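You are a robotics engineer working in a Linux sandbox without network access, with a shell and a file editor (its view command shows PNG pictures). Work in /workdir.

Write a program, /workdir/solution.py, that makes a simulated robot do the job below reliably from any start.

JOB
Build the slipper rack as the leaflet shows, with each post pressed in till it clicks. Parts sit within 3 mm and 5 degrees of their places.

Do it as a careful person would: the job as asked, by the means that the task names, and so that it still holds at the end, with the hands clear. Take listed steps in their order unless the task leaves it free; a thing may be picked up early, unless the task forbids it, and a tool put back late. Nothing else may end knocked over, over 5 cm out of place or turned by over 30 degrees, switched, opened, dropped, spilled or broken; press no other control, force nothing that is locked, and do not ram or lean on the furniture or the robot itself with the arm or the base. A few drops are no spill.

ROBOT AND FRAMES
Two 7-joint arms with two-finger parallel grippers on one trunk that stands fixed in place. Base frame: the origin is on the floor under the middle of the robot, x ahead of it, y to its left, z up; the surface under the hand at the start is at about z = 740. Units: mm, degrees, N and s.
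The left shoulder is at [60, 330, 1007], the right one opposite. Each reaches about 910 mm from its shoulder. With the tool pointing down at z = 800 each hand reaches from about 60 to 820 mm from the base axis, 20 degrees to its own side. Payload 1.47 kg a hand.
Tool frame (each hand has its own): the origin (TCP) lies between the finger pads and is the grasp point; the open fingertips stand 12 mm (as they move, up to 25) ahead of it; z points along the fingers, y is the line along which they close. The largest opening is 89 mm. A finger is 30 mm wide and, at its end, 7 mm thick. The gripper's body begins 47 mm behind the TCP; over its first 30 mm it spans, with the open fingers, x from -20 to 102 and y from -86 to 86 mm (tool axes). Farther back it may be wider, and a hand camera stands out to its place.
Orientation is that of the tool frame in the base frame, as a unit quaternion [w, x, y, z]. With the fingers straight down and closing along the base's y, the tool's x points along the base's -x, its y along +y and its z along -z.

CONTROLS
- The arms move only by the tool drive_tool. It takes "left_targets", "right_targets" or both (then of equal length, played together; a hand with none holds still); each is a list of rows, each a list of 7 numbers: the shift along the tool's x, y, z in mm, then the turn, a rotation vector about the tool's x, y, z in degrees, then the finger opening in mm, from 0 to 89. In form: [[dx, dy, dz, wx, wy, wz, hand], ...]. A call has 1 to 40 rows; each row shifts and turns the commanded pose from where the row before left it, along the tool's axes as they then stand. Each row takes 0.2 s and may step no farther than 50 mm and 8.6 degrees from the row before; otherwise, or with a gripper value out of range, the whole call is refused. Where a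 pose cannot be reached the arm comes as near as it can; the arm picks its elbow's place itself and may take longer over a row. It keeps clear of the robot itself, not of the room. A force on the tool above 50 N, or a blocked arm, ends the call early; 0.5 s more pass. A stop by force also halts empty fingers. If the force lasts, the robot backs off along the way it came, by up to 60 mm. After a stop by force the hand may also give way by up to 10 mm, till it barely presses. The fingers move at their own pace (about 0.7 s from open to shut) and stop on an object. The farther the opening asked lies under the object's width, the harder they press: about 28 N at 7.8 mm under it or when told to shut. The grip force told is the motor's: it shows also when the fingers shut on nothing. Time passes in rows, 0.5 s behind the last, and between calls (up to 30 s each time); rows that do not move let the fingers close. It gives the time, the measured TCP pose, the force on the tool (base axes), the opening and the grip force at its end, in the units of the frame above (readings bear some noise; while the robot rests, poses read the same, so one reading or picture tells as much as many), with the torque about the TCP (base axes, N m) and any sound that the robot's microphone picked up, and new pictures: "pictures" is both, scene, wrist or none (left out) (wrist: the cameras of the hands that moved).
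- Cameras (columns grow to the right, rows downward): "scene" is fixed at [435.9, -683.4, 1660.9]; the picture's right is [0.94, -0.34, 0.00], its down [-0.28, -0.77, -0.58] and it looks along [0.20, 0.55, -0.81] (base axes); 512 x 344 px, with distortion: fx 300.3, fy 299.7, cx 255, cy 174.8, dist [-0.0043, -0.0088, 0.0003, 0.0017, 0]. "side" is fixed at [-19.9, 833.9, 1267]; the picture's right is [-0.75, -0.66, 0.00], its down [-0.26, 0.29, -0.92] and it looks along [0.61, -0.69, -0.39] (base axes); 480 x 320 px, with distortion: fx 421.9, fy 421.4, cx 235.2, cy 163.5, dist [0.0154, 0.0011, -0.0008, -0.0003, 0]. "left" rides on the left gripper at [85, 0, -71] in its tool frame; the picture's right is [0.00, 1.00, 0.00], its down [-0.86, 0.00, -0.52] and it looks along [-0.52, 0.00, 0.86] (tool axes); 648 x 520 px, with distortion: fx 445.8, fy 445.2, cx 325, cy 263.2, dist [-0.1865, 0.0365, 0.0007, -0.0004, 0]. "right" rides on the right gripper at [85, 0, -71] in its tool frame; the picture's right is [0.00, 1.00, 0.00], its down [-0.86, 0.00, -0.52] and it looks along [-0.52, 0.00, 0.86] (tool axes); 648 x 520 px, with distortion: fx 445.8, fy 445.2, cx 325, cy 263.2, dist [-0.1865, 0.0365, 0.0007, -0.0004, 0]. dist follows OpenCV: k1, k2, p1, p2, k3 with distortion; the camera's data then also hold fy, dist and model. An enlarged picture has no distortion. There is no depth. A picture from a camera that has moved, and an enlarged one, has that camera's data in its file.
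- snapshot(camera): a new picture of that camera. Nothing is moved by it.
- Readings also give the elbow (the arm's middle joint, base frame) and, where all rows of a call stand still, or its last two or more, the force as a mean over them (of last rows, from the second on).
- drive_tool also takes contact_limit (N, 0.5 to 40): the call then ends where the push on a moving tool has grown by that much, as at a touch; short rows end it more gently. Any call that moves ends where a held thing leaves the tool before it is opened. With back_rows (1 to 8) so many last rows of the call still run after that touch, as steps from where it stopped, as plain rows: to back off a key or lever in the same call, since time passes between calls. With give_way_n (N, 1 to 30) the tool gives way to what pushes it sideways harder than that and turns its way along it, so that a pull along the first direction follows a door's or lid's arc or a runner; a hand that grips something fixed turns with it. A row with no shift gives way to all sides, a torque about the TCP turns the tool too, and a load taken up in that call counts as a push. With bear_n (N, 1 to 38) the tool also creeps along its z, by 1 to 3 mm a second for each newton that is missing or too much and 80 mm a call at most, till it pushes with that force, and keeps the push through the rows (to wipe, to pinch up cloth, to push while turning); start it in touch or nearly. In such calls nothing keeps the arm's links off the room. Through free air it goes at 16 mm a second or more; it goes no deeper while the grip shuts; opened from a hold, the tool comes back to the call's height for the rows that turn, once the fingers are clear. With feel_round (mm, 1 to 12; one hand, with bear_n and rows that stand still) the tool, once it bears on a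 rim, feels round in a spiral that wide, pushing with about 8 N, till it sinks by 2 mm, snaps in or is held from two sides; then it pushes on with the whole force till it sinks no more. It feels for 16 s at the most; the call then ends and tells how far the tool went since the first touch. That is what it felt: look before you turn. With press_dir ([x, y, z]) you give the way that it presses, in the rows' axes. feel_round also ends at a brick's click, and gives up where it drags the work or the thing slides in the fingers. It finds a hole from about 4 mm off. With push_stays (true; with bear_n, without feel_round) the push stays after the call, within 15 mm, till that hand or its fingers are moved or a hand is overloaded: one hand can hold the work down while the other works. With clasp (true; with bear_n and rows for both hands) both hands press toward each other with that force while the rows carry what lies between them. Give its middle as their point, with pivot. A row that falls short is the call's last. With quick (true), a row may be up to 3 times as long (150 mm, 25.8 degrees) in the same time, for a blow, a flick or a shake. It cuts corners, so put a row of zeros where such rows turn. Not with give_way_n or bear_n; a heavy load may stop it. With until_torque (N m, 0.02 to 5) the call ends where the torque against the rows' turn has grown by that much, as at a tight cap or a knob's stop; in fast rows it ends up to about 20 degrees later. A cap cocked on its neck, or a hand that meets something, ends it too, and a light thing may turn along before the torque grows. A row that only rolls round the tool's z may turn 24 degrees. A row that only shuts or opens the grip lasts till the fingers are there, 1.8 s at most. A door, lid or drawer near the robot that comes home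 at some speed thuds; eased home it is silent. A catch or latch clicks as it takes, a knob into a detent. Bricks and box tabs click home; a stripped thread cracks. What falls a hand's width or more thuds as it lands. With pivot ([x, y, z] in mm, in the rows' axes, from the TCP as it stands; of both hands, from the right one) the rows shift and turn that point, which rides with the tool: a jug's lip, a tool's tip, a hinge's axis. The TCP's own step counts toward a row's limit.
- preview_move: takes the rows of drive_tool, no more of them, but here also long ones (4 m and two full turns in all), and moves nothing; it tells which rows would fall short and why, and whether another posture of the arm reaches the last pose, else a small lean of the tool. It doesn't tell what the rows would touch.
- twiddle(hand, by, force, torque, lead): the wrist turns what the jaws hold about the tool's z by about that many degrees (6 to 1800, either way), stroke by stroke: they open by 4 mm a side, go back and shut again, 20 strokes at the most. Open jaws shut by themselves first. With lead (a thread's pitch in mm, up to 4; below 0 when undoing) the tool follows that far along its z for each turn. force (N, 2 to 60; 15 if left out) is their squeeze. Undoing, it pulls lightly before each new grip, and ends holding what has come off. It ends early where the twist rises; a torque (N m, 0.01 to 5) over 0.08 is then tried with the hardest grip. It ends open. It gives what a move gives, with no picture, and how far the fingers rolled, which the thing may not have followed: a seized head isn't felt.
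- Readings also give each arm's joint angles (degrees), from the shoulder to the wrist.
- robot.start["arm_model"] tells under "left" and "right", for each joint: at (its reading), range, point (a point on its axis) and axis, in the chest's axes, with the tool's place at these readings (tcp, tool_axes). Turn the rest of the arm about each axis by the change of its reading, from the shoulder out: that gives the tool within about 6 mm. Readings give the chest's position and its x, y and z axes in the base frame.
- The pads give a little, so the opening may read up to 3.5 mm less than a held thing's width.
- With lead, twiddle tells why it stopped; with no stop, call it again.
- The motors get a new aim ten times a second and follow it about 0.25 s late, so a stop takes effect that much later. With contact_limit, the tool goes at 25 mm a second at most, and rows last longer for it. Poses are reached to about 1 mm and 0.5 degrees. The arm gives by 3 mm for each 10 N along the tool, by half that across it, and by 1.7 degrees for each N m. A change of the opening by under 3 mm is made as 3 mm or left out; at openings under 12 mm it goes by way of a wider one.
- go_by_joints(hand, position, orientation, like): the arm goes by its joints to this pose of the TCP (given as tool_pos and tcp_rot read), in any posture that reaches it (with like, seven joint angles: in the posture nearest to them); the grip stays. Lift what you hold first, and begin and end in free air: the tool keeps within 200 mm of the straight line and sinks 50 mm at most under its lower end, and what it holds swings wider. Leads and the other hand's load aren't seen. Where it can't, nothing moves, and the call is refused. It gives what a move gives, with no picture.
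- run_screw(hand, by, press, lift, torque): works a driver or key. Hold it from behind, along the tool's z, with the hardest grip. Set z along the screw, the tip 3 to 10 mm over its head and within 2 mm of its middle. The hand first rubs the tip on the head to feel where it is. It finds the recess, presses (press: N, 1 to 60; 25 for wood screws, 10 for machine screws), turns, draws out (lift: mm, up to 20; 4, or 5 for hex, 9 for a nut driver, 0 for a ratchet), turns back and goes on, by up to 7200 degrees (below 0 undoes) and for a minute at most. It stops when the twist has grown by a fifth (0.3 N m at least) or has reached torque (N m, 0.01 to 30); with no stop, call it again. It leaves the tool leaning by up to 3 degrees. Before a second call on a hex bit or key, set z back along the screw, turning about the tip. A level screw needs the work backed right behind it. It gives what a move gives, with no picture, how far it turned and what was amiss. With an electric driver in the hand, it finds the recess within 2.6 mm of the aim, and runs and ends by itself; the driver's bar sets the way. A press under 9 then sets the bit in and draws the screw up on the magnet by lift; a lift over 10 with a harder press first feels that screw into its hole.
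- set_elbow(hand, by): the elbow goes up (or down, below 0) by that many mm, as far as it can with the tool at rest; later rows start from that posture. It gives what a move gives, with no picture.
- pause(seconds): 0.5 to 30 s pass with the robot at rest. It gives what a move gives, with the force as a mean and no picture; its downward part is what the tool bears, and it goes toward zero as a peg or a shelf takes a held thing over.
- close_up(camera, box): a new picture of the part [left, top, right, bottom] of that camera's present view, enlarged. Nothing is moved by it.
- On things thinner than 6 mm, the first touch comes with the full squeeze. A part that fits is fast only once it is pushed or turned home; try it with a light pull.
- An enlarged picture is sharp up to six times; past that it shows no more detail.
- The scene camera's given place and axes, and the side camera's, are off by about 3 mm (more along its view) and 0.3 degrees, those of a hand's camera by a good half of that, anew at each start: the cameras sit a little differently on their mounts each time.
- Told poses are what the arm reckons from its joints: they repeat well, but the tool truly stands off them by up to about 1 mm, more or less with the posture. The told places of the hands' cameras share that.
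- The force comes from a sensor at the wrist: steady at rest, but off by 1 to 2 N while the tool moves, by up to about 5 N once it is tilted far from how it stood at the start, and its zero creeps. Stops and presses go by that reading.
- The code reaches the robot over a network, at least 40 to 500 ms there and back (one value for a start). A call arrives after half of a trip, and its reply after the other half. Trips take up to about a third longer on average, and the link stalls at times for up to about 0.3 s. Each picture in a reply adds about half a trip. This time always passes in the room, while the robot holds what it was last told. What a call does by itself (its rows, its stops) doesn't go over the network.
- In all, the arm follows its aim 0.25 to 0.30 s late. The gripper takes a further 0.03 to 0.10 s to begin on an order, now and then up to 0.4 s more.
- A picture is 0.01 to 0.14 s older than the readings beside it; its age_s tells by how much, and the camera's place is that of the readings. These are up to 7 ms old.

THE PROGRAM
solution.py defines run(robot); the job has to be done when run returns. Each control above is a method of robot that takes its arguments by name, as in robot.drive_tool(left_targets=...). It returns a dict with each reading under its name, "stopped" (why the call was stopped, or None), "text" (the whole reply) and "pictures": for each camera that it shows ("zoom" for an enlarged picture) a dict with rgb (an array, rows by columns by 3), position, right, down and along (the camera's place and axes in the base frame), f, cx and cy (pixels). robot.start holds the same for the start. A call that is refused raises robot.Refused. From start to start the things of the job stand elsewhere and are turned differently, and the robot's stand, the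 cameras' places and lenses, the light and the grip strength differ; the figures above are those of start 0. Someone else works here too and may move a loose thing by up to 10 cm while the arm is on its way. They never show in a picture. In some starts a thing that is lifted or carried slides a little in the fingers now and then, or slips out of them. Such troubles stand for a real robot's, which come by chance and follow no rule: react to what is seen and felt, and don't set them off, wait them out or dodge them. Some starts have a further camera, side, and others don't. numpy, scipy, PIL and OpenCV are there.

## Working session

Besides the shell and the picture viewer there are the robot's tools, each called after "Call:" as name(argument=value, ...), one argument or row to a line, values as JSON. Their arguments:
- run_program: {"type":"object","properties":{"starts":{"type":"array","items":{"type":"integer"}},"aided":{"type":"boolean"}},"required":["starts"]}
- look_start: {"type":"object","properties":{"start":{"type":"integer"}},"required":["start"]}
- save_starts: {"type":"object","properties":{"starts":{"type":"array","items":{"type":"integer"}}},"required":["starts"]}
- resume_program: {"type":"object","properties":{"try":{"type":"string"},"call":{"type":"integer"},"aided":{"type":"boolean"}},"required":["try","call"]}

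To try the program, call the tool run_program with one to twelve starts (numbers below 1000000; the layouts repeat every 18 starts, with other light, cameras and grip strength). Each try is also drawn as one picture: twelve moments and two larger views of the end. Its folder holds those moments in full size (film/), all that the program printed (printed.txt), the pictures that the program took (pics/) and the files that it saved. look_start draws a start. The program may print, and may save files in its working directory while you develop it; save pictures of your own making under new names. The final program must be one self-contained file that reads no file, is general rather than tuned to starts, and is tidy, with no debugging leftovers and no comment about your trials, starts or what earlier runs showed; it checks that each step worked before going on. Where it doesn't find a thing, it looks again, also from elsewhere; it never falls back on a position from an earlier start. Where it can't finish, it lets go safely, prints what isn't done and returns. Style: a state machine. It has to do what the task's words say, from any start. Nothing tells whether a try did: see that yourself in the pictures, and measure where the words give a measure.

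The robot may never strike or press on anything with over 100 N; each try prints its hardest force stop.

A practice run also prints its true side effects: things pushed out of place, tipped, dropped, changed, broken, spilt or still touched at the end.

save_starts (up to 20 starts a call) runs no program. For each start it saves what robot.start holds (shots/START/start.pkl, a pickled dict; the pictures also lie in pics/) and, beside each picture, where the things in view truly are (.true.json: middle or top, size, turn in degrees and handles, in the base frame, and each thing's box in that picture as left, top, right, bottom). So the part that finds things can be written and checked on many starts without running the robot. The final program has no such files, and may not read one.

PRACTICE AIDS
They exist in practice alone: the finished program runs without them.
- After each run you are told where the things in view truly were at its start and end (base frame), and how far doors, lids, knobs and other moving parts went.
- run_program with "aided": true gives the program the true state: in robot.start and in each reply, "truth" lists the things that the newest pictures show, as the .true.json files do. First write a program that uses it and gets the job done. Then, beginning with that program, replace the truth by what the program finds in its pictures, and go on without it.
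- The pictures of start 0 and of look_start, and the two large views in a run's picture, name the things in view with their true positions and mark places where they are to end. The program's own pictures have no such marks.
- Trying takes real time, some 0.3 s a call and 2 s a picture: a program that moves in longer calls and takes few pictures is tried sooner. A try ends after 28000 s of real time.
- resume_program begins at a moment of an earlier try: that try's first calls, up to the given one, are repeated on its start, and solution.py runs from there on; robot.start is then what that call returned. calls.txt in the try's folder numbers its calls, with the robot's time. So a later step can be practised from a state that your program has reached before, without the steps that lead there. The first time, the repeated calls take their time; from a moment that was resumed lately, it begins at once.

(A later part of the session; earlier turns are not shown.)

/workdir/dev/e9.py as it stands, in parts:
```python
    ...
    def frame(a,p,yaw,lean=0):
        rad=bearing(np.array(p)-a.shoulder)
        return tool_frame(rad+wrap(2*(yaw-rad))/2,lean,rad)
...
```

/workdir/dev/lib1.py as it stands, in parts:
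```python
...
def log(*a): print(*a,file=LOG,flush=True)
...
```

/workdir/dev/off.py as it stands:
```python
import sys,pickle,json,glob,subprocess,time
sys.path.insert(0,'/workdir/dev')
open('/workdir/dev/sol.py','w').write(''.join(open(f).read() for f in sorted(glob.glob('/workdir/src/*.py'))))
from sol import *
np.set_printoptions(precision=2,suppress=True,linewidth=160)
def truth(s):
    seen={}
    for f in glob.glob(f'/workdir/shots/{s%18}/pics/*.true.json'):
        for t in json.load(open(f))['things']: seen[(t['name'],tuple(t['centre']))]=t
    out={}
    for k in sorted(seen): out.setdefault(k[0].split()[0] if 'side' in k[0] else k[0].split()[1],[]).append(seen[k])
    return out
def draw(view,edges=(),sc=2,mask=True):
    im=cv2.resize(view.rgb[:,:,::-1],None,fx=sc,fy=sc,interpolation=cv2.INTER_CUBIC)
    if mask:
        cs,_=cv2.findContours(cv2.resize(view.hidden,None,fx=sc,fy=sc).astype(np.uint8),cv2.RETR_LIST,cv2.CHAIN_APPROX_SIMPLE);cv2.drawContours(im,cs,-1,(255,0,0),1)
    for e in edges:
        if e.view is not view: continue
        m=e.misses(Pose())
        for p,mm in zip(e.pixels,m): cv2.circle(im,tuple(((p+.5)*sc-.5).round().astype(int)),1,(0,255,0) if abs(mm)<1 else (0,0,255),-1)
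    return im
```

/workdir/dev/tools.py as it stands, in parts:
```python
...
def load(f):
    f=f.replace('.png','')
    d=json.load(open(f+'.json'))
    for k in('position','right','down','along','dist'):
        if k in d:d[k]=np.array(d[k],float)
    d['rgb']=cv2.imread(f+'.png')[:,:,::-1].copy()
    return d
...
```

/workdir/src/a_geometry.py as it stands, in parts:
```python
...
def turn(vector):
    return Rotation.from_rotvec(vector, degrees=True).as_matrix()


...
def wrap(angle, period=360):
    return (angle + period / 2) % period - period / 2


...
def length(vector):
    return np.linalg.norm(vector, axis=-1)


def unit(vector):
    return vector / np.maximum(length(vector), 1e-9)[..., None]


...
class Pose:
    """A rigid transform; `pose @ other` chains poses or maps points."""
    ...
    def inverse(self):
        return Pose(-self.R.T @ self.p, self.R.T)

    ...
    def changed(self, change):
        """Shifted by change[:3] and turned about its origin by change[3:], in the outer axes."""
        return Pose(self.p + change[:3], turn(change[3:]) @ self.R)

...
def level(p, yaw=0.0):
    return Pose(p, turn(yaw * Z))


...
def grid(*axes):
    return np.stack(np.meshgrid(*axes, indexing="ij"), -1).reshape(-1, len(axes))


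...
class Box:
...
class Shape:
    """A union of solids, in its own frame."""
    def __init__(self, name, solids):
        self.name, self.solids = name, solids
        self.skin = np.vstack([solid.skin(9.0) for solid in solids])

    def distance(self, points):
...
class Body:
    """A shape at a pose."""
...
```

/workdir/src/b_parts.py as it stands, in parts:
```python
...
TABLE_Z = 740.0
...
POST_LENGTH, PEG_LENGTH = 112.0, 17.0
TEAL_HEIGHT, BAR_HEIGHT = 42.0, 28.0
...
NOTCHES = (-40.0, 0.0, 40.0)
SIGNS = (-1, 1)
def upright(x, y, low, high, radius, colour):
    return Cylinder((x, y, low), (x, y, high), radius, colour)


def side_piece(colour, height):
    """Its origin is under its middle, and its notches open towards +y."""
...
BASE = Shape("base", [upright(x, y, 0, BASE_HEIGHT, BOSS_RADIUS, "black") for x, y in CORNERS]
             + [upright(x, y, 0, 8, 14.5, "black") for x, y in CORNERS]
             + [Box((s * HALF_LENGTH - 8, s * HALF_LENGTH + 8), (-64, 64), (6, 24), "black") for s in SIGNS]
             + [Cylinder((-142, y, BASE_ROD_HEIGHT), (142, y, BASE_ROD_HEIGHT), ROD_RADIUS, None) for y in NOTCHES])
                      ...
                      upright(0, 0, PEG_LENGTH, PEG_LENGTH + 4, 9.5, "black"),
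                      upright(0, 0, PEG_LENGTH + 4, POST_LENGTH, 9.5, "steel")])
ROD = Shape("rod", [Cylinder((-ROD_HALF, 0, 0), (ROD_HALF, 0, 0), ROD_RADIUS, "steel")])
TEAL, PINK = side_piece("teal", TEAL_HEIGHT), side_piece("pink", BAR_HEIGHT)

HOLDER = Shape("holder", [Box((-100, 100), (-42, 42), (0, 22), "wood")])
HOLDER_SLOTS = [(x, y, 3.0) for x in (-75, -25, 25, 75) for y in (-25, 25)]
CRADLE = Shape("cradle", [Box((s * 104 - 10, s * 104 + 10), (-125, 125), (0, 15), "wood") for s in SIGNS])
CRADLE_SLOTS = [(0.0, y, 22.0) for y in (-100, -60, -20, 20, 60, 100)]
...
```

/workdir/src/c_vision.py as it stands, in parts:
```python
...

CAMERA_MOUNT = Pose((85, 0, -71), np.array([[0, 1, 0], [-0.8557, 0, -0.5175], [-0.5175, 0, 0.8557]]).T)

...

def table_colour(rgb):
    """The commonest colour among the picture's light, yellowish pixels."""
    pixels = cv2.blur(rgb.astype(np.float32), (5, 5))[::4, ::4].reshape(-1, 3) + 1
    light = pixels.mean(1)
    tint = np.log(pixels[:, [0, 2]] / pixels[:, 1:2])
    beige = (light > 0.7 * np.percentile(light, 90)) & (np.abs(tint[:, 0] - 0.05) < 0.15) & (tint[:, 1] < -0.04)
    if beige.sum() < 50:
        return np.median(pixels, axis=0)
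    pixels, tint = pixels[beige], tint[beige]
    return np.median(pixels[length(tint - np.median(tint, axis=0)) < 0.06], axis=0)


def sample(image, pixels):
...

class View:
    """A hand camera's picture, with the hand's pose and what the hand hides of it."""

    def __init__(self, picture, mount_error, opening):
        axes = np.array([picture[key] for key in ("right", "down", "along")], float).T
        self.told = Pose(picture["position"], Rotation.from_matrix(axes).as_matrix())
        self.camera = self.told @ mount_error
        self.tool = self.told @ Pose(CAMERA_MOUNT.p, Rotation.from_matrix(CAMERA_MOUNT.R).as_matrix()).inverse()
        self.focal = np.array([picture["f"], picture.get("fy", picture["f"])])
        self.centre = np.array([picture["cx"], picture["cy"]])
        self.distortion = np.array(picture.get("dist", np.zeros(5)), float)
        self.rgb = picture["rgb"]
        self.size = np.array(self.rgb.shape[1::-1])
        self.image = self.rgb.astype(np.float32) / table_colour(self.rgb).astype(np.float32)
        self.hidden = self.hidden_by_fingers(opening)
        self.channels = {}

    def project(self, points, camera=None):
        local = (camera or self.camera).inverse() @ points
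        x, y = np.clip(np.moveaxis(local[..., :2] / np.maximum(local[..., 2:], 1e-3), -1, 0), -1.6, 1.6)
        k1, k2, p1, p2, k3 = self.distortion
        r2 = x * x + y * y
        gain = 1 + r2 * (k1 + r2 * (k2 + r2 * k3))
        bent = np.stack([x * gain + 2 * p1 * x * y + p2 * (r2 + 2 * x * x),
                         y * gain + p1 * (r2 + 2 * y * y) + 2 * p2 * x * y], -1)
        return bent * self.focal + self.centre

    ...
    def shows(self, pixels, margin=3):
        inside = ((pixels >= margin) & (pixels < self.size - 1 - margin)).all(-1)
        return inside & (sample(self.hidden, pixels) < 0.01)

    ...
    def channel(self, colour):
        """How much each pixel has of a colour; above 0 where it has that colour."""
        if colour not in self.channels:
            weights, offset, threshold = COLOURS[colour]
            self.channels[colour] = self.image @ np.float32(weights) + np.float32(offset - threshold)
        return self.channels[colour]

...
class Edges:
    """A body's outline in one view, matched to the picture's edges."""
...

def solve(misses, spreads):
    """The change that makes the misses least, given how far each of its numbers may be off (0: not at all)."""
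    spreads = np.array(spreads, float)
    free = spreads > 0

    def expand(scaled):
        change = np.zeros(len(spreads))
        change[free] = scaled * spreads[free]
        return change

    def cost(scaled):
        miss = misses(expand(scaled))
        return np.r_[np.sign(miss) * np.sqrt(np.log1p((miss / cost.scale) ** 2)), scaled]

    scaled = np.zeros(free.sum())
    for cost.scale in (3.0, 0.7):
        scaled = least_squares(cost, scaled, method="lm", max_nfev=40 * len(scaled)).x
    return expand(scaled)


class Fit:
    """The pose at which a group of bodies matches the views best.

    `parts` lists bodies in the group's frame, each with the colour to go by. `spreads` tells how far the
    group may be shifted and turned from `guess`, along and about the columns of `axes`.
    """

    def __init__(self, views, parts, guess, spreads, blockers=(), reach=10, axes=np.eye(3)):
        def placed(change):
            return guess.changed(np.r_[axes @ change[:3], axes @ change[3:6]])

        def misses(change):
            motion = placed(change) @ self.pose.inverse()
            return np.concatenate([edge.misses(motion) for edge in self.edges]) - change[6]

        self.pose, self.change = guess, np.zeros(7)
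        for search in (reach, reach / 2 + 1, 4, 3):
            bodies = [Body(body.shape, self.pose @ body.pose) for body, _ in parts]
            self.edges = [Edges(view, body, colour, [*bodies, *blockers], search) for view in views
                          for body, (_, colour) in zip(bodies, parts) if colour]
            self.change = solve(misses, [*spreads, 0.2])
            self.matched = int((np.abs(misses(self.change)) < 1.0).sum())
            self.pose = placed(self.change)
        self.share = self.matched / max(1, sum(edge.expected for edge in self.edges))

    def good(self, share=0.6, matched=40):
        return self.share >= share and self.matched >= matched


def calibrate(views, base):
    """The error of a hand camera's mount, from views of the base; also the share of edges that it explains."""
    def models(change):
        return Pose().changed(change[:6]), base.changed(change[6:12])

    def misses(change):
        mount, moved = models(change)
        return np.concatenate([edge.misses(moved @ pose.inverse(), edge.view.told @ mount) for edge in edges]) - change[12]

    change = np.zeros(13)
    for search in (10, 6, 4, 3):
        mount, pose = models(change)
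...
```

```bash
cd /workdir; python - <<'E'
import re
p='src/c_vision.py';s=open(p).read()
a=s.index('CAMERA_MOUNT');b=s.index('def table_colour')
s=s[:a]+'''CAMERA_MOUNT = Pose((85, 0, -71), turn(31.16 * -Y) @ turn(90 * Z))
CAMERA_SLANT = 31.0

# For each colour: weights for red, green and blue, the table being (1, 1, 1), and the weighted
# sum above which a pixel has the colour.
COLOURS = {"black": ((-0.33, -0.34, -0.33), -0.48),
           "teal": ((-1.0, 0.5, 0.5), 0.16),
           "pink": ((0.5, -1.0, 0.5), 0.14),
           "wood": ((1.0, 0.0, -1.0), 0.16),
           "steel": ((-0.5, -0.5, 1.0), 0.07),
           "cap": ((-0.3, -0.5, 1.0), 0.26)}


def colour_excess(image, colour):
    """How much each pixel has of a colour; above 0 where it has that colour."""
    weights, threshold = COLOURS[colour]
    return image @ np.float32(weights) - np.float32(threshold)


'''+s[b:]
a=s.index('class View');b=s.index('        self.focal =')
s=s[:a]+'''class Calibration:
    """How a hand's camera sits off its told place, and how the hand is tilted against its told pose."""

    def __init__(self, change=np.zeros(8)):
        self.mount = CAMERA_MOUNT @ Pose().changed(change[:6])
        self.tilt = turn(np.r_[change[6:8], 0])

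    def true(self, told):
        return Pose(told.p, self.tilt @ told.R)

    def told(self, true):
        return Pose(true.p, self.tilt.T @ true.R)


class View:
    """A hand camera's picture, with the hand's pose and what the fingers hide of it."""

    def __init__(self, picture, calibration, opening):
        axes = np.array([picture[key] for key in ("right", "down", "along")], float).T
        self.told = Pose(picture["position"], Rotation.from_matrix(axes).as_matrix()) @ CAMERA_MOUNT.inverse()
        self.calibrate(calibration)
'''+s[b:]
s=s.replace('''    def project(self, points, camera=None):''','''    def calibrate(self, calibration):
        self.tool = calibration.true(self.told)
        self.camera = self.tool @ calibration.mount

    def project(self, points, camera=None):''')
s=s.replace('''        """How much each pixel has of a colour; above 0 where it has that colour."""
        if colour not in self.channels:
            weights, offset, threshold = COLOURS[colour]
            self.channels[colour] = self.image @ np.float32(weights) + np.float32(offset - threshold)
''','''        if colour not in self.channels:
            self.channels[colour] = colour_excess(self.image, colour)
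''')
a=s.index('class Fit')
s=s[:a]+'''class Fit:
    """The pose at which a rigid group of bodies matches the views best.

    The bodies stand where they are thought to be, and so does `frame`, which rides with them. `spreads` tells
    how far they may be shifted and turned from there, along and about the frame's axes.
    """

    def __init__(self, views, bodies, colours, frame, spreads, blockers=(), reach=10):
        def motion(change):
            return frame @ Pose().changed(change[:6]) @ frame.inverse()

        def misses(change):
            further = motion(change) @ self.motion.inverse()
            return np.concatenate([edge.misses(further) for edge in self.edges]) - change[6]

        self.motion, self.change = Pose(), np.zeros(7)
        for search in (reach, reach / 2 + 1, 4, 3):
            moved = [Body(body.shape, self.motion @ body.pose) for body in bodies]
            self.edges = [Edges(view, body, colour, [*moved, *blockers], search)
                          for view in views for body in moved for colour in colours if colour in body.shape.colours]
            self.change = solve(misses, [*spreads, 0.2], self.change)
            self.matched = int((np.abs(misses(self.change)) < 1.2).sum())
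            self.motion = motion(self.change)
        self.pose = self.motion @ frame
        self.share = self.matched / max(1, sum(edge.expected for edge in self.edges))

    def good(self, share=0.6, matched=40):
        return self.share >= share and self.matched >= matched


def calibrate(views, base):
    """A hand's calibration from several views of the base, and the share of the edges that it explains."""
    def base_at(change):
        return base.changed(np.r_[change[8:10], 0, 0, 0, change[10]])

    def misses(change):
        trial, motion = Calibration(change), base_at(change) @ pose.inverse()
        return np.concatenate([edge.misses(motion, trial.true(edge.view.told) @ trial.mount)
                               for edge in edges]) - change[11]

    change = np.zeros(12)
    for search in (14, 8, 6, 4, 3):
        pose = base_at(change)
        for view in views:
            view.calibrate(Calibration(change))
        edges = [Edges(view, Body(BASE, pose), "black", (), search) for view in views]
        change = solve(misses, [1, 1, 1, 0.1, 0.1, 0.1, 0.2, 0.2, 5, 5, 2, 0.2], change)
    return Calibration(change), (np.abs(misses(change)) < 1.5).sum() / max(1, sum(edge.expected for edge in edges))


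'''
s=s.replace('def solve(misses, spreads):','def solve(misses, spreads, first):').replace('    scaled = np.zeros(free.sum())\n','    scaled = first[free] / spreads[free]\n')
open(p,'w').write(s)
p='src/a_geometry.py';s=open(p).read()
s=s.replace('''        self.skin = np.vstack([solid.skin(9.0) for solid in solids])
''','''        self.colours = {solid.colour for solid in solids}
        self.skin = np.vstack([solid.skin(9.0) for solid in solids])
''')
open(p,'w').write(s)
p='src/b_parts.py';s=open(p).read()
s=s.replace('''upright(0, 0, PEG_LENGTH + 4, POST_LENGTH, 9.5, "steel")])''','''upright(0, 0, PEG_LENGTH + 4, POST_LENGTH - 0.5, 9.5, "steel"),
                      upright(0, 0, POST_LENGTH - 0.5, POST_LENGTH, 9.2, "cap")])''')
open(p,'w').write(s)
E
cat > src/d_finding.py <<'E'
# ---------------------------------------------------------------------------------------------
# Finding things on the table
# ---------------------------------------------------------------------------------------------

CELL = 2.0
MAP_X, MAP_Y = np.arange(260, 1100, CELL), np.arange(-720, 880, CELL)
MAP_CORNER = np.array([MAP_X[0], MAP_Y[0]])
FLAT = (6, 6, 0, 0, 0, 3)       # spreads for a thing that rests on the table


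def disc(radius):
    size = 2 * int(radius / CELL) + 1
    return cv2.getStructuringElement(cv2.MORPH_ELLIPSE, (size, size))


def largest_patch(mask):
    count, labels, stats, _ = cv2.connectedComponentsWithStats(mask.astype(np.uint8))
    if count < 2:
        return np.zeros(mask.shape, bool)
    return labels == 1 + np.argmax(stats[1:, cv2.CC_STAT_AREA])


def cells_of(points):
    return (points[..., 1::-1] - MAP_CORNER[::-1]) / CELL


def footprint(bodies, margin):
    mask = np.zeros((len(MAP_X), len(MAP_Y)), np.uint8)
    for body in bodies:
        cv2.fillConvexPoly(mask, cv2.convexHull(cells_of(body.skin()).round().astype(np.int32)), 1)
    return cv2.dilate(mask, disc(margin)) > 0


def room_in(mask):
    """For each cell, how far the mask reaches around it."""
    return cv2.distanceTransform(mask.astype(np.uint8), cv2.DIST_L2, 5) * CELL


class TopView:
    """Views laid onto a level plane at some height over the table, as if seen from straight above."""

    def __init__(self, views, height):
        points = grid(MAP_X, MAP_Y, [TABLE_Z + height])
        total, weights = np.zeros((len(points), 3), np.float32), np.zeros(len(points), np.float32)
        for view in views:
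            pixels = view.project(points)
            steepness = unit(view.camera.p - points)[:, 2]
            weight = (view.shows(pixels) * steepness ** 30).astype(np.float32)
            total += sample(view.image, pixels) * weight[:, None]
            weights += weight
        size = (len(MAP_X), len(MAP_Y))
        self.seen = (weights > 1e-12).reshape(size)
        self.image = (total / np.maximum(weights, 1e-12)[:, None]).reshape(*size, 3)

    def bare(self):
        """Where the table top itself shows."""
        image = cv2.blur(self.image, (3, 3)) + 1e-3
        tint = length(np.log(image[..., [0, 2]] / image[..., 1:2]))
        return (tint < 0.09) & (image[..., 1] > 0.62)

    def table(self):
        """The table top, with what stands on it."""
        patch = largest_patch(cv2.morphologyEx(self.bare().astype(np.uint8), cv2.MORPH_OPEN, disc(8)))
        hull = np.zeros(patch.shape, np.uint8)
        if patch.any():
            cv2.fillConvexPoly(hull, cv2.convexHull(cv2.findNonZero(patch.astype(np.uint8))), 1)
        return hull > 0

    def matches(self, body, colour, within, count):
        """Turned and shifted copies of a body at the origin that cover its colour best, the best first."""
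        solids = [solid for solid in body.shape.solids if solid.colour == colour]
        skin = body.pose @ np.vstack([solid.skin(9.0) for solid in solids])
        half = int(length(skin[:, :2]).max() / CELL) + 8
        steps = np.arange(-half, half + 1) * CELL
        points = body.pose.inverse() @ grid(steps, steps, [skin[:, 2].mean()])
        distance = np.min([solid.distance(points) for solid in solids], axis=0).reshape(len(steps), -1)
        inside, ring = distance < 0, (distance > 5) & (distance < 13)
        template = (inside / inside.sum() - ring / ring.sum()).astype(np.float32)
        mask = ((colour_excess(self.image, colour) > 0) & self.seen & within).astype(np.float32)
        yaws = np.arange(0, 180, 3.0)
        scores = np.array([cv2.filter2D(mask, -1, cv2.warpAffine(
            template, cv2.getRotationMatrix2D((half, half), yaw, 1), template.shape), borderType=cv2.BORDER_CONSTANT)
            for yaw in yaws])
        best, found = scores.max(0), []
        while len(found) < count and best.max() > 0.2:
            row, column = np.unravel_index(best.argmax(), best.shape)
            place = level((MAP_X[row], MAP_Y[column], 0), yaws[scores[:, row, column].argmax()])
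            found.append(Body(body.shape, place @ body.pose))
            best[footprint(found[-1:], 14)] = 0
        return found


def notch_contrast(views, pose):
    """Above 0 where a side piece's notches open towards its +y, below 0 where they open the other way."""
    contrast = 0.0
    for view, side, notch in itertools.product(views, SIGNS, NOTCHES):
        row = grid(notch + np.array([-12, -3, 0, 3, 12]), [side * 6.2], [BAR_HEIGHT])
        pixels = view.project(pose @ row)
        if view.shows(pixels).all():
            colours = np.log(sample(view.image, pixels) + 0.05)
            step = length(colours[1:4] - (colours[0] + colours[4]) / 2).mean()
            contrast += side * min(step, 0.5) / length(pose.p - view.camera.p) ** 2
    return contrast


def facing_right_way(views, pose):
    return pose if notch_contrast(views, pose) > 0 else pose @ level((0, 0, 0), 180)


def find(views, top, shape, colour, within, count, blockers=(), share=0.5):
    """Up to so many bodies of a shape that stand on the table."""
    fits = [Fit(views, [guess], [colour], guess.pose, FLAT, blockers, 12)
            for guess in top.matches(Body(shape, level((0, 0, TABLE_Z))), colour, within, count + 1)]
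    fits = sorted((fit for fit in fits if fit.good(share)), key=lambda fit: -fit.share)
    return [Body(shape, fit.pose) for fit in fits[:count]]


def find_leaflet(top, table, known):
    """A box around the large thing on the table that is no part of the kit."""
    strange = table & top.seen & ~top.bare() & ~footprint(known, 45)
    patch = largest_patch(cv2.morphologyEx(strange.astype(np.uint8), cv2.MORPH_OPEN, disc(14)))
    if patch.sum() * CELL ** 2 < 3000:
        return []
    middle, size, angle = cv2.minAreaRect(np.float32(np.argwhere(patch) * CELL + MAP_CORNER))
    box = Box((-size[0] / 2, size[0] / 2), (-size[1] / 2, size[1] / 2), (0, 270))
    return [Body(Shape("leaflet", [box]), level((*middle, TABLE_Z), angle))]


E
cat > dev/t4.py <<'E'
from off import *
ims=[]
for s in(0,5,7,8,9,12,15,17):
    d=pickle.load(open(f'runs/008_start{s}/views.pkl','rb'));T=truth(s)
    vs=[View(v[5],Calibration(),v[4]) for v in d if v[0]=='survey']
    t=time.time();top=TopView(vs,18);table=top.table();t1=time.time()
    out={}
    for shape,col,n,sh in((BASE,'black',1,.5),(TEAL,'teal',2,.3),(PINK,'pink',2,.3),(HOLDER,'wood',1,.2),(CRADLE,'wood',1,.2)):
        ms=top.matches(Body(shape,level((0,0,TABLE_Z))),col,table,n+1)
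        fs=[Fit(vs,[g],[col],g.pose,FLAT,(),12) for g in ms]
        print(s,shape.name,[(f.pose.p[:2].round().tolist(),round(f.pose.yaw,1),round(f.share,2),f.matched,round(notch_contrast(vs,f.pose)*1e6,1) if n==2 else '') for f in fs]) if n==1 else 0
        out[shape.name]=[Body(shape,f.pose) for f in fs[:n]]
        if n==2:
            r=[]
            for f in fs:
                P=facing_right_way(vs,f.pose);tt=min(T[shape.name],key=lambda t:length(np.array(t['centre'][:2])-P.p[:2]))
                r.append(((P.p[:2]-tt['centre'][:2]).round().tolist(),round(wrap(P.yaw+90-tt['yaw'])),round(f.share,2),round(notch_contrast(vs,P)*1e6,1)))
            print(s,shape.name,r)
    known=sum(out.values(),[]);known+=[Body(ROD,out['cradle'][0].pose@Pose(p)) for p in CRADLE_SLOTS]
    lf=find_leaflet(top,table,known);print('  t',round(t1-t,1),round(time.time()-t1,1))
    im=np.clip(top.image[:,:,::-1]*170,0,255).astype(np.uint8).copy()
    for m,c in((table,(0,255,0)),(footprint(known+lf,0),(0,0,255))):
        cv2.drawContours(im,cv2.findContours(m.astype(np.uint8),cv2.RETR_LIST,cv2.CHAIN_APPROX_SIMPLE)[0],-1,c,1)
    ims.append(cv2.resize(im[::-1,::-1],None,fx=.75,fy=.75,interpolation=cv2.INTER_AREA))
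cv2.imwrite('v/a.png',np.vstack([np.hstack(ims[i:i+2]) for i in(0,2,4,6)]))
E
python dev/t4.py 2>&1 | sed 's/np.float64//g; s/np.float32//g'
```

```text
0 base [([622.0, -155.0], (173.1), 0.57, 252, ''), ([920.0, -191.0], (173.1), 0.55, 162, '')]
0 teal [([0.0, 1.0], 0, 0.83, (7.6)), ([-0.0, 2.0], 0, 0.92, (0.8)), ([85.0, -708.0], -89, 0.41, (1.0))]
0 pink [([2.0, 2.0], 0, 0.72, (7.5)), ([0.0, 2.0], 1, 0.83, (13.9)), ([91.0, -29.0], 3, 0.23, (3.0))]
0 holder [([746.0, 248.0], (90.2), 0.7, 464, ''), ([689.0, 191.0], (-0.2), 0.26, 142, '')]
0 cradle [([626.0, -394.0], (-0.2), 0.31, 144, ''), ([833.0, -394.0], (-0.0), 0.57, 132, '')]
  t 0.2 4.8
5 base [([655.0, 2.0], (85.3), 0.68, 426, ''), ([681.0, 300.0], (84.9), 0.33, 279, '')]
5 teal [([-1.0, 1.0], -1, 0.48, (5.4)), ([-0.0, 1.0], 0, 0.72, (11.5)), ([76.0, -680.0], 85, 0.3, (2.0))]
5 pink [([-1.0, 2.0], -1, 0.77, (8.3)), ([2.0, -1.0], 0, 0.66, (6.1)), ([-92.0, -18.0], -4, 0.18, (1.5))]
5 holder [([745.0, 345.0], (89.7), 0.64, 429, ''), ([804.0, 402.0], (-0.3), 0.26, 132, '')]
5 cradle [([629.0, -298.0], (0.2), 0.31, 179, ''), ([832.0, -298.0], (0.3), 0.4, 120, '')]
  t 0.2 5.5
7 base [([582.0, 104.0], (71.6), 0.63, 357, ''), ([677.0, 388.0], (71.4), 0.31, 195, '')]
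7 teal [([3.0, 6.0], 0, 0.3, (9.7)), ([-0.0, 6.0], 0, 0.51, (7.7)), ([87.0, -659.0], 83, 0.43, (2.5))]
7 pink [([3.0, 5.0], -1, 0.53, (3.2)), ([0.0, 6.0], -1, 0.53, (11.0)), ([5.0, 100.0], -180, 0.18, (2.2))]
7 holder [([747.0, 401.0], (89.8), 0.6, 405, ''), ([689.0, 459.0], (0.2), 0.23, 149, '')]
7 cradle [([629.0, -242.0], (-0.0), 0.35, 232, ''), ([832.0, -242.0], (-0.3), 0.59, 203, '')]
  t 0.2 5.1
8 base [([630.0, 39.0], (66.9), 0.81, 490, ''), ([748.0, 315.0], (66.9), 0.45, 324, '')]
8 teal [([-2.0, 0.0], 1, 0.74, (5.7)), ([-2.0, -2.0], 0, 0.44, (4.4)), ([62.0, 21.0], -10, 0.19, (0.4))]
8 pink [([2.0, 0.0], 0, 0.88, (11.8)), ([-0.0, -1.0], 0, 0.84, (13.5)), ([-11.0, -95.0], -4, 0.24, (4.2))]
8 holder [([696.0, 345.0], (90.2), 0.79, 457, ''), ([637.0, 402.0], (0.2), 0.24, 151, '')]
8 cradle [([574.0, -294.0], (-0.7), 0.23, 133, ''), ([781.0, -296.0], (-0.2), 0.26, 153, '')]
  t 0.2 4.9
9 base [([660.0, -77.0], (107.8), 0.57, 367, ''), ([569.0, 208.0], (107.6), 0.31, 205, '')]
9 teal [([4.0, -2.0], 0, 0.74, (8.6)), ([3.0, -1.0], 0, 0.8, (5.8)), ([28.0, -528.0], 31, 0.5, (0.7))]
9 pink [([4.0, -2.0], 0, 0.73, (2.8)), ([3.0, -2.0], 0, 0.59, (3.4)), ([-26.0, -98.0], 1, 0.27, (0.2))]
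9 holder [([749.0, 243.0], (90.1), 0.63, 372, ''), ([691.0, 186.0], (0.4), 0.27, 146, '')]
9 cradle [([627.0, -392.0], (-0.1), 0.33, 151, ''), ([829.0, -393.0], (-0.2), 0.51, 124, '')]
  t 0.2 4.8
12 base [([638.0, 161.0], (81.2), 0.95, 666, ''), ([593.0, -135.0], (81.2), 0.51, 258, '')]
12 teal [([0.0, 3.0], 0, 0.69, (6.9)), ([-7.0, 4.0], 0, 0.46, (4.8)), ([14.0, 101.0], 178, 0.21, (0.9))]
12 pink [([-1.0, 3.0], 0, 0.88, (4.8)), ([-1.0, 3.0], 0, 0.92, (5.8)), ([98.0, -1.0], 1, 0.2, (2.6))]
12 holder [([694.0, 448.0], (90.0), 0.73, 412, ''), ([753.0, 473.0], (0.3), 0.14, 94, '')]
12 cradle [([574.0, -193.0], (0.1), 0.26, 169, ''), ([782.0, -193.0], (0.1), 0.22, 154, '')]
  t 0.2 4.9
15 base [([645.0, 40.0], (37.7), 0.55, 389, ''), ([408.0, -143.0], (37.7), 0.49, 184, '')]
15 teal [([-0.0, -1.0], 0, 0.75, (12.4)), ([0.0, -1.0], 180, 0.75, (0.1)), ([4.0, -100.0], -172, 0.19, (0.8))]
15 pink [([1.0, -2.0], 0, 0.84, (3.8)), ([1.0, -1.0], 0, 0.67, (11.6)), ([-22.0, -95.0], 0, 0.21, (1.4))]
15 holder [([745.0, 344.0], (89.9), 0.56, 374, ''), ([689.0, 403.0], (0.1), 0.2, 132, '')]
15 cradle [([623.0, -298.0], (0.2), 0.29, 168, ''), ([831.0, -297.0], (0.2), 0.55, 163, '')]
  t 0.2 4.9
17 base [([573.0, 42.0], (25.7), 0.61, 305, ''), ([843.0, 172.0], (25.8), 0.35, 170, '')]
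17 teal [([-3.0, 2.0], 0, 0.74, (7.2)), ([-6.0, -1.0], 2, 0.55, (2.8)), ([85.0, -16.0], -4, 0.21, (2.5))]
17 pink [([-2.0, 3.0], 1, 0.72, (11.5)), ([-1.0, 1.0], 0, 0.74, (12.0)), ([-4.0, -94.0], -178, 0.22, (0.1))]
17 holder [([694.0, 346.0], (90.3), 0.63, 365, ''), ([752.0, 404.0], (0.1), 0.23, 140, '')]
17 cradle [([576.0, -293.0], (-0.2), 0.27, 157, ''), ([783.0, -293.0], (0.0), 0.26, 130, '')]
  t 0.2 5.2
```

View /workdir/v/a.png

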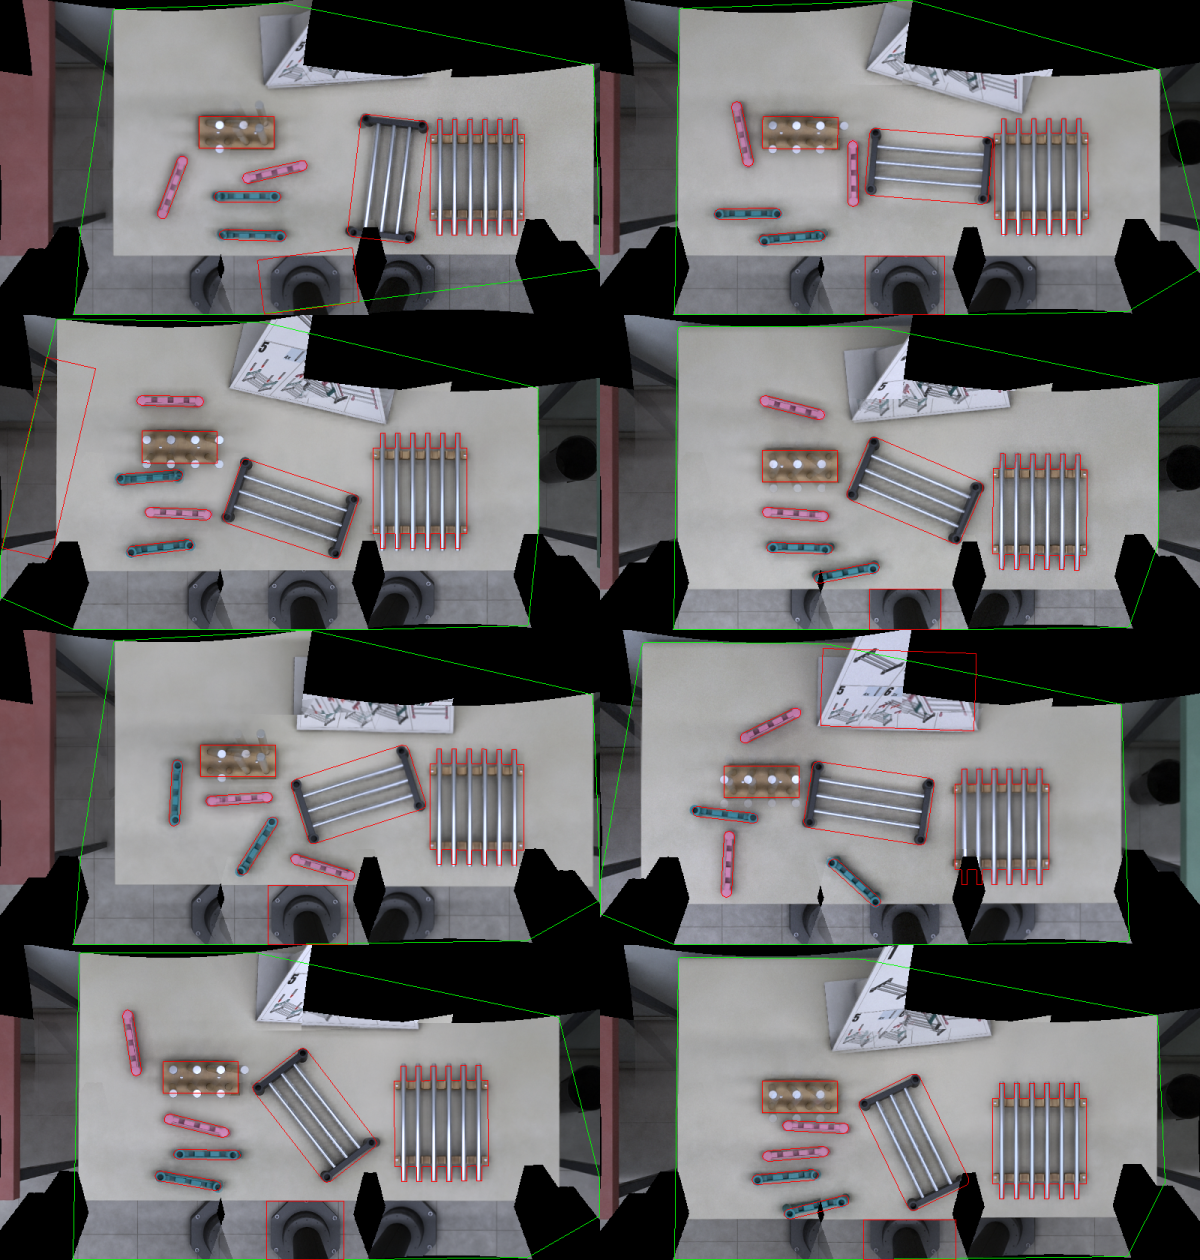

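```bash
cd /workdir; python - <<'E'
p='src/d_finding.py';s=open(p).read()
a=s.index('    def bare(self)');b=s.index('    def matches')
s=s[:a]+'''    def bare(self):
        """Where the table top itself shows."""
        image = np.log(cv2.blur(self.image, (3, 3)) + 1e-3)
        tint = length(image[..., [0, 2]] - image[..., 1:2])
        even = cv2.morphologyEx(image[..., 1], cv2.MORPH_GRADIENT, disc(4)) < 0.12
        return largest_patch(opened((tint < 0.09) & (image[..., 1] > -0.4) & even, 6))

    def table(self):
        """The table top, with what stands on it."""
        bare, hull = self.bare().astype(np.uint8), np.zeros(self.seen.shape, np.uint8)
        if bare.any():
            cv2.fillConvexPoly(hull, cv2.convexHull(cv2.findNonZero(bare)), 1)
        return cv2.dilate(hull, disc(6)) > 0

'''+s[b:]
s=s.replace('''def largest_patch(mask):''','''def opened(mask, radius):
    return cv2.morphologyEx(mask.astype(np.uint8), cv2.MORPH_OPEN, disc(radius)) > 0


def largest_patch(mask):''')
s=s.replace('''    def matches(self, body, colour, within, count):''','''    def matches(self, body, colour, within, count, least):''').replace("best.max() > 0.2:","best.max() > least:").replace("            found.append(Body(body.shape, place @ body.pose))\n","            found.append(Body(body.shape, place @ body.pose))\n            found[-1].score = best.max()\n")
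a=s.index('def find(views');b=s.index('def find_leaflet')
s=s[:a]+'''def best_views(views, point):
    """The view that looks most steeply onto a point, as a list."""
    showing = [view for view in views if view.shows(view.project(point + grid([-40, 40], [-40, 40], [0]))).all()]
    return sorted(showing or views, key=lambda view: -unit(view.camera.p - point)[2])[:1]


def find(views, top, shape, colour, within, count, least):
    """Up to so many bodies of a shape that stand on the table."""
    found = top.matches(Body(shape, level((0, 0, TABLE_Z))), colour, within, count, least)
    for body in found:
        near = best_views(views, body.pose.p)
        body.pose = Fit(near, [body], [colour], body.pose, FLAT, reach=8).pose
        if shape in SIDE_PIECES:
            body.pose = facing_right_way(near, body.pose)
    return found


'''+s[b:]
s=s.replace("largest_patch(cv2.morphologyEx(strange.astype(np.uint8), cv2.MORPH_OPEN, disc(14)))","largest_patch(opened(strange, 18))")
open(p,'w').write(s)
p='src/b_parts.py';s=open(p).read()
s=s.replace('''side_piece("pink", BAR_HEIGHT)
''','''side_piece("pink", BAR_HEIGHT)
SIDE_PIECES = (TEAL, PINK)
''');open(p,'w').write(s)
E
cat > dev/t4.py <<'E'
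from off import *
ims=[]
for s in(0,5,7,8,9,12,15,17):
    d=pickle.load(open(f'runs/008_start{s}/views.pkl','rb'));T=truth(s)
    vs=[View(v[5],Calibration(),v[4]) for v in d if v[0]=='survey']
    top=TopView(vs,18);table=top.table()
    out={};line=''
    for shape,col,n in((BASE,'black',1),(TEAL,'teal',2),(PINK,'pink',2),(HOLDER,'wood',1),(CRADLE,'wood',1)):
        ms=find(vs,top,shape,col,table,n+1,.1);out[shape.name]=ms[:n]
        line+=f' {shape.name} '+' '.join('%.2f'%m.score for m in ms)
        if n==2:
            for m in ms[:2]:
                P=m.pose;tt=min(T[shape.name],key=lambda t:length(np.array(t['centre'][:2])-P.p[:2]))
                line+=' (%.0f %.0f %.1f)'%(length(P.p[:2]-tt['centre'][:2]),wrap(P.yaw+90-tt['yaw']),notch_contrast(best_views(vs,P.p),P)*1e6)
    print(s,line)
    known=sum(out.values(),[]);known+=[Body(ROD,out['cradle'][0].pose@Pose(p)) for p in CRADLE_SLOTS]
    lf=find_leaflet(top,table,known)
    im=np.clip(top.image[:,:,::-1]*170,0,255).astype(np.uint8).copy()
    for m,c in((table,(0,255,0)),(footprint(known+lf,0),(0,0,255))):
        cv2.drawContours(im,cv2.findContours(m.astype(np.uint8),cv2.RETR_LIST,cv2.CHAIN_APPROX_SIMPLE)[0],-1,c,2)
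    ims.append(cv2.resize(im[::-1,::-1],None,fx=.45,fy=.45,interpolation=cv2.INTER_AREA))
cv2.imwrite('v/a.png',np.vstack([np.hstack(ims[i:i+4]) for i in(0,4)]))
E
python dev/t4.py 2>&1
```

```text
0  base 0.76 0.46 teal 0.94 0.91 0.36 (2 0 4.2) (2 -0 0.2) pink 0.99 0.98 0.35 (3 -0 5.1) (3 0 4.6) holder 0.62 0.25 cradle 0.42 0.30
5  base 0.92 0.48 teal 0.94 0.91 0.36 (2 0 4.7) (1 -1 4.4) pink 0.99 0.99 0.35 (2 -1 4.9) (1 -1 2.2) holder 0.67 0.27 cradle 0.47 0.30
7  base 0.92 0.50 teal 0.95 0.90 0.36 (7 -1 4.7) (5 -0 4.9) pink 0.99 0.97 0.34 (6 -1 2.6) (6 -1 4.2) holder 0.74 0.25 cradle 0.45 0.31
8  base 0.93 0.48 teal 0.92 0.87 0.33 (2 1 4.6) (7 -0 4.3) pink 0.99 0.95 0.34 (2 -0 5.8) (2 -0 4.6) holder 0.73 0.28 cradle 0.49 0.31
9  base 0.94 0.50 teal 0.94 0.93 0.33 (6 -0 4.7) (4 -0 4.5) pink 0.99 0.96 0.34 (3 -0 3.8) (3 0 2.0) holder 0.66 0.28 cradle 0.45 0.30
12  base 0.95 0.50 teal 0.92 0.92 0.33 (3 -0 3.1) (8 0 4.8) pink 0.99 0.97 0.35 (3 1 4.7) (2 0 4.5) holder 0.64 0.22 cradle 0.40 0.29
15  base 0.80 0.46 teal 0.93 0.90 0.33 (5 0 4.3) (1 -0 0.9) pink 0.99 0.97 0.34 (1 179 3.4) (2 0 3.8) holder 0.63 0.28 cradle 0.43 0.30
17  base 0.78 0.48 teal 0.93 0.86 0.34 (3 0 4.6) (8 0 1.5) pink 0.98 0.94 0.34 (3 1 3.6) (1 -0 4.1) holder 0.71 0.28 cradle 0.44 0.30
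```

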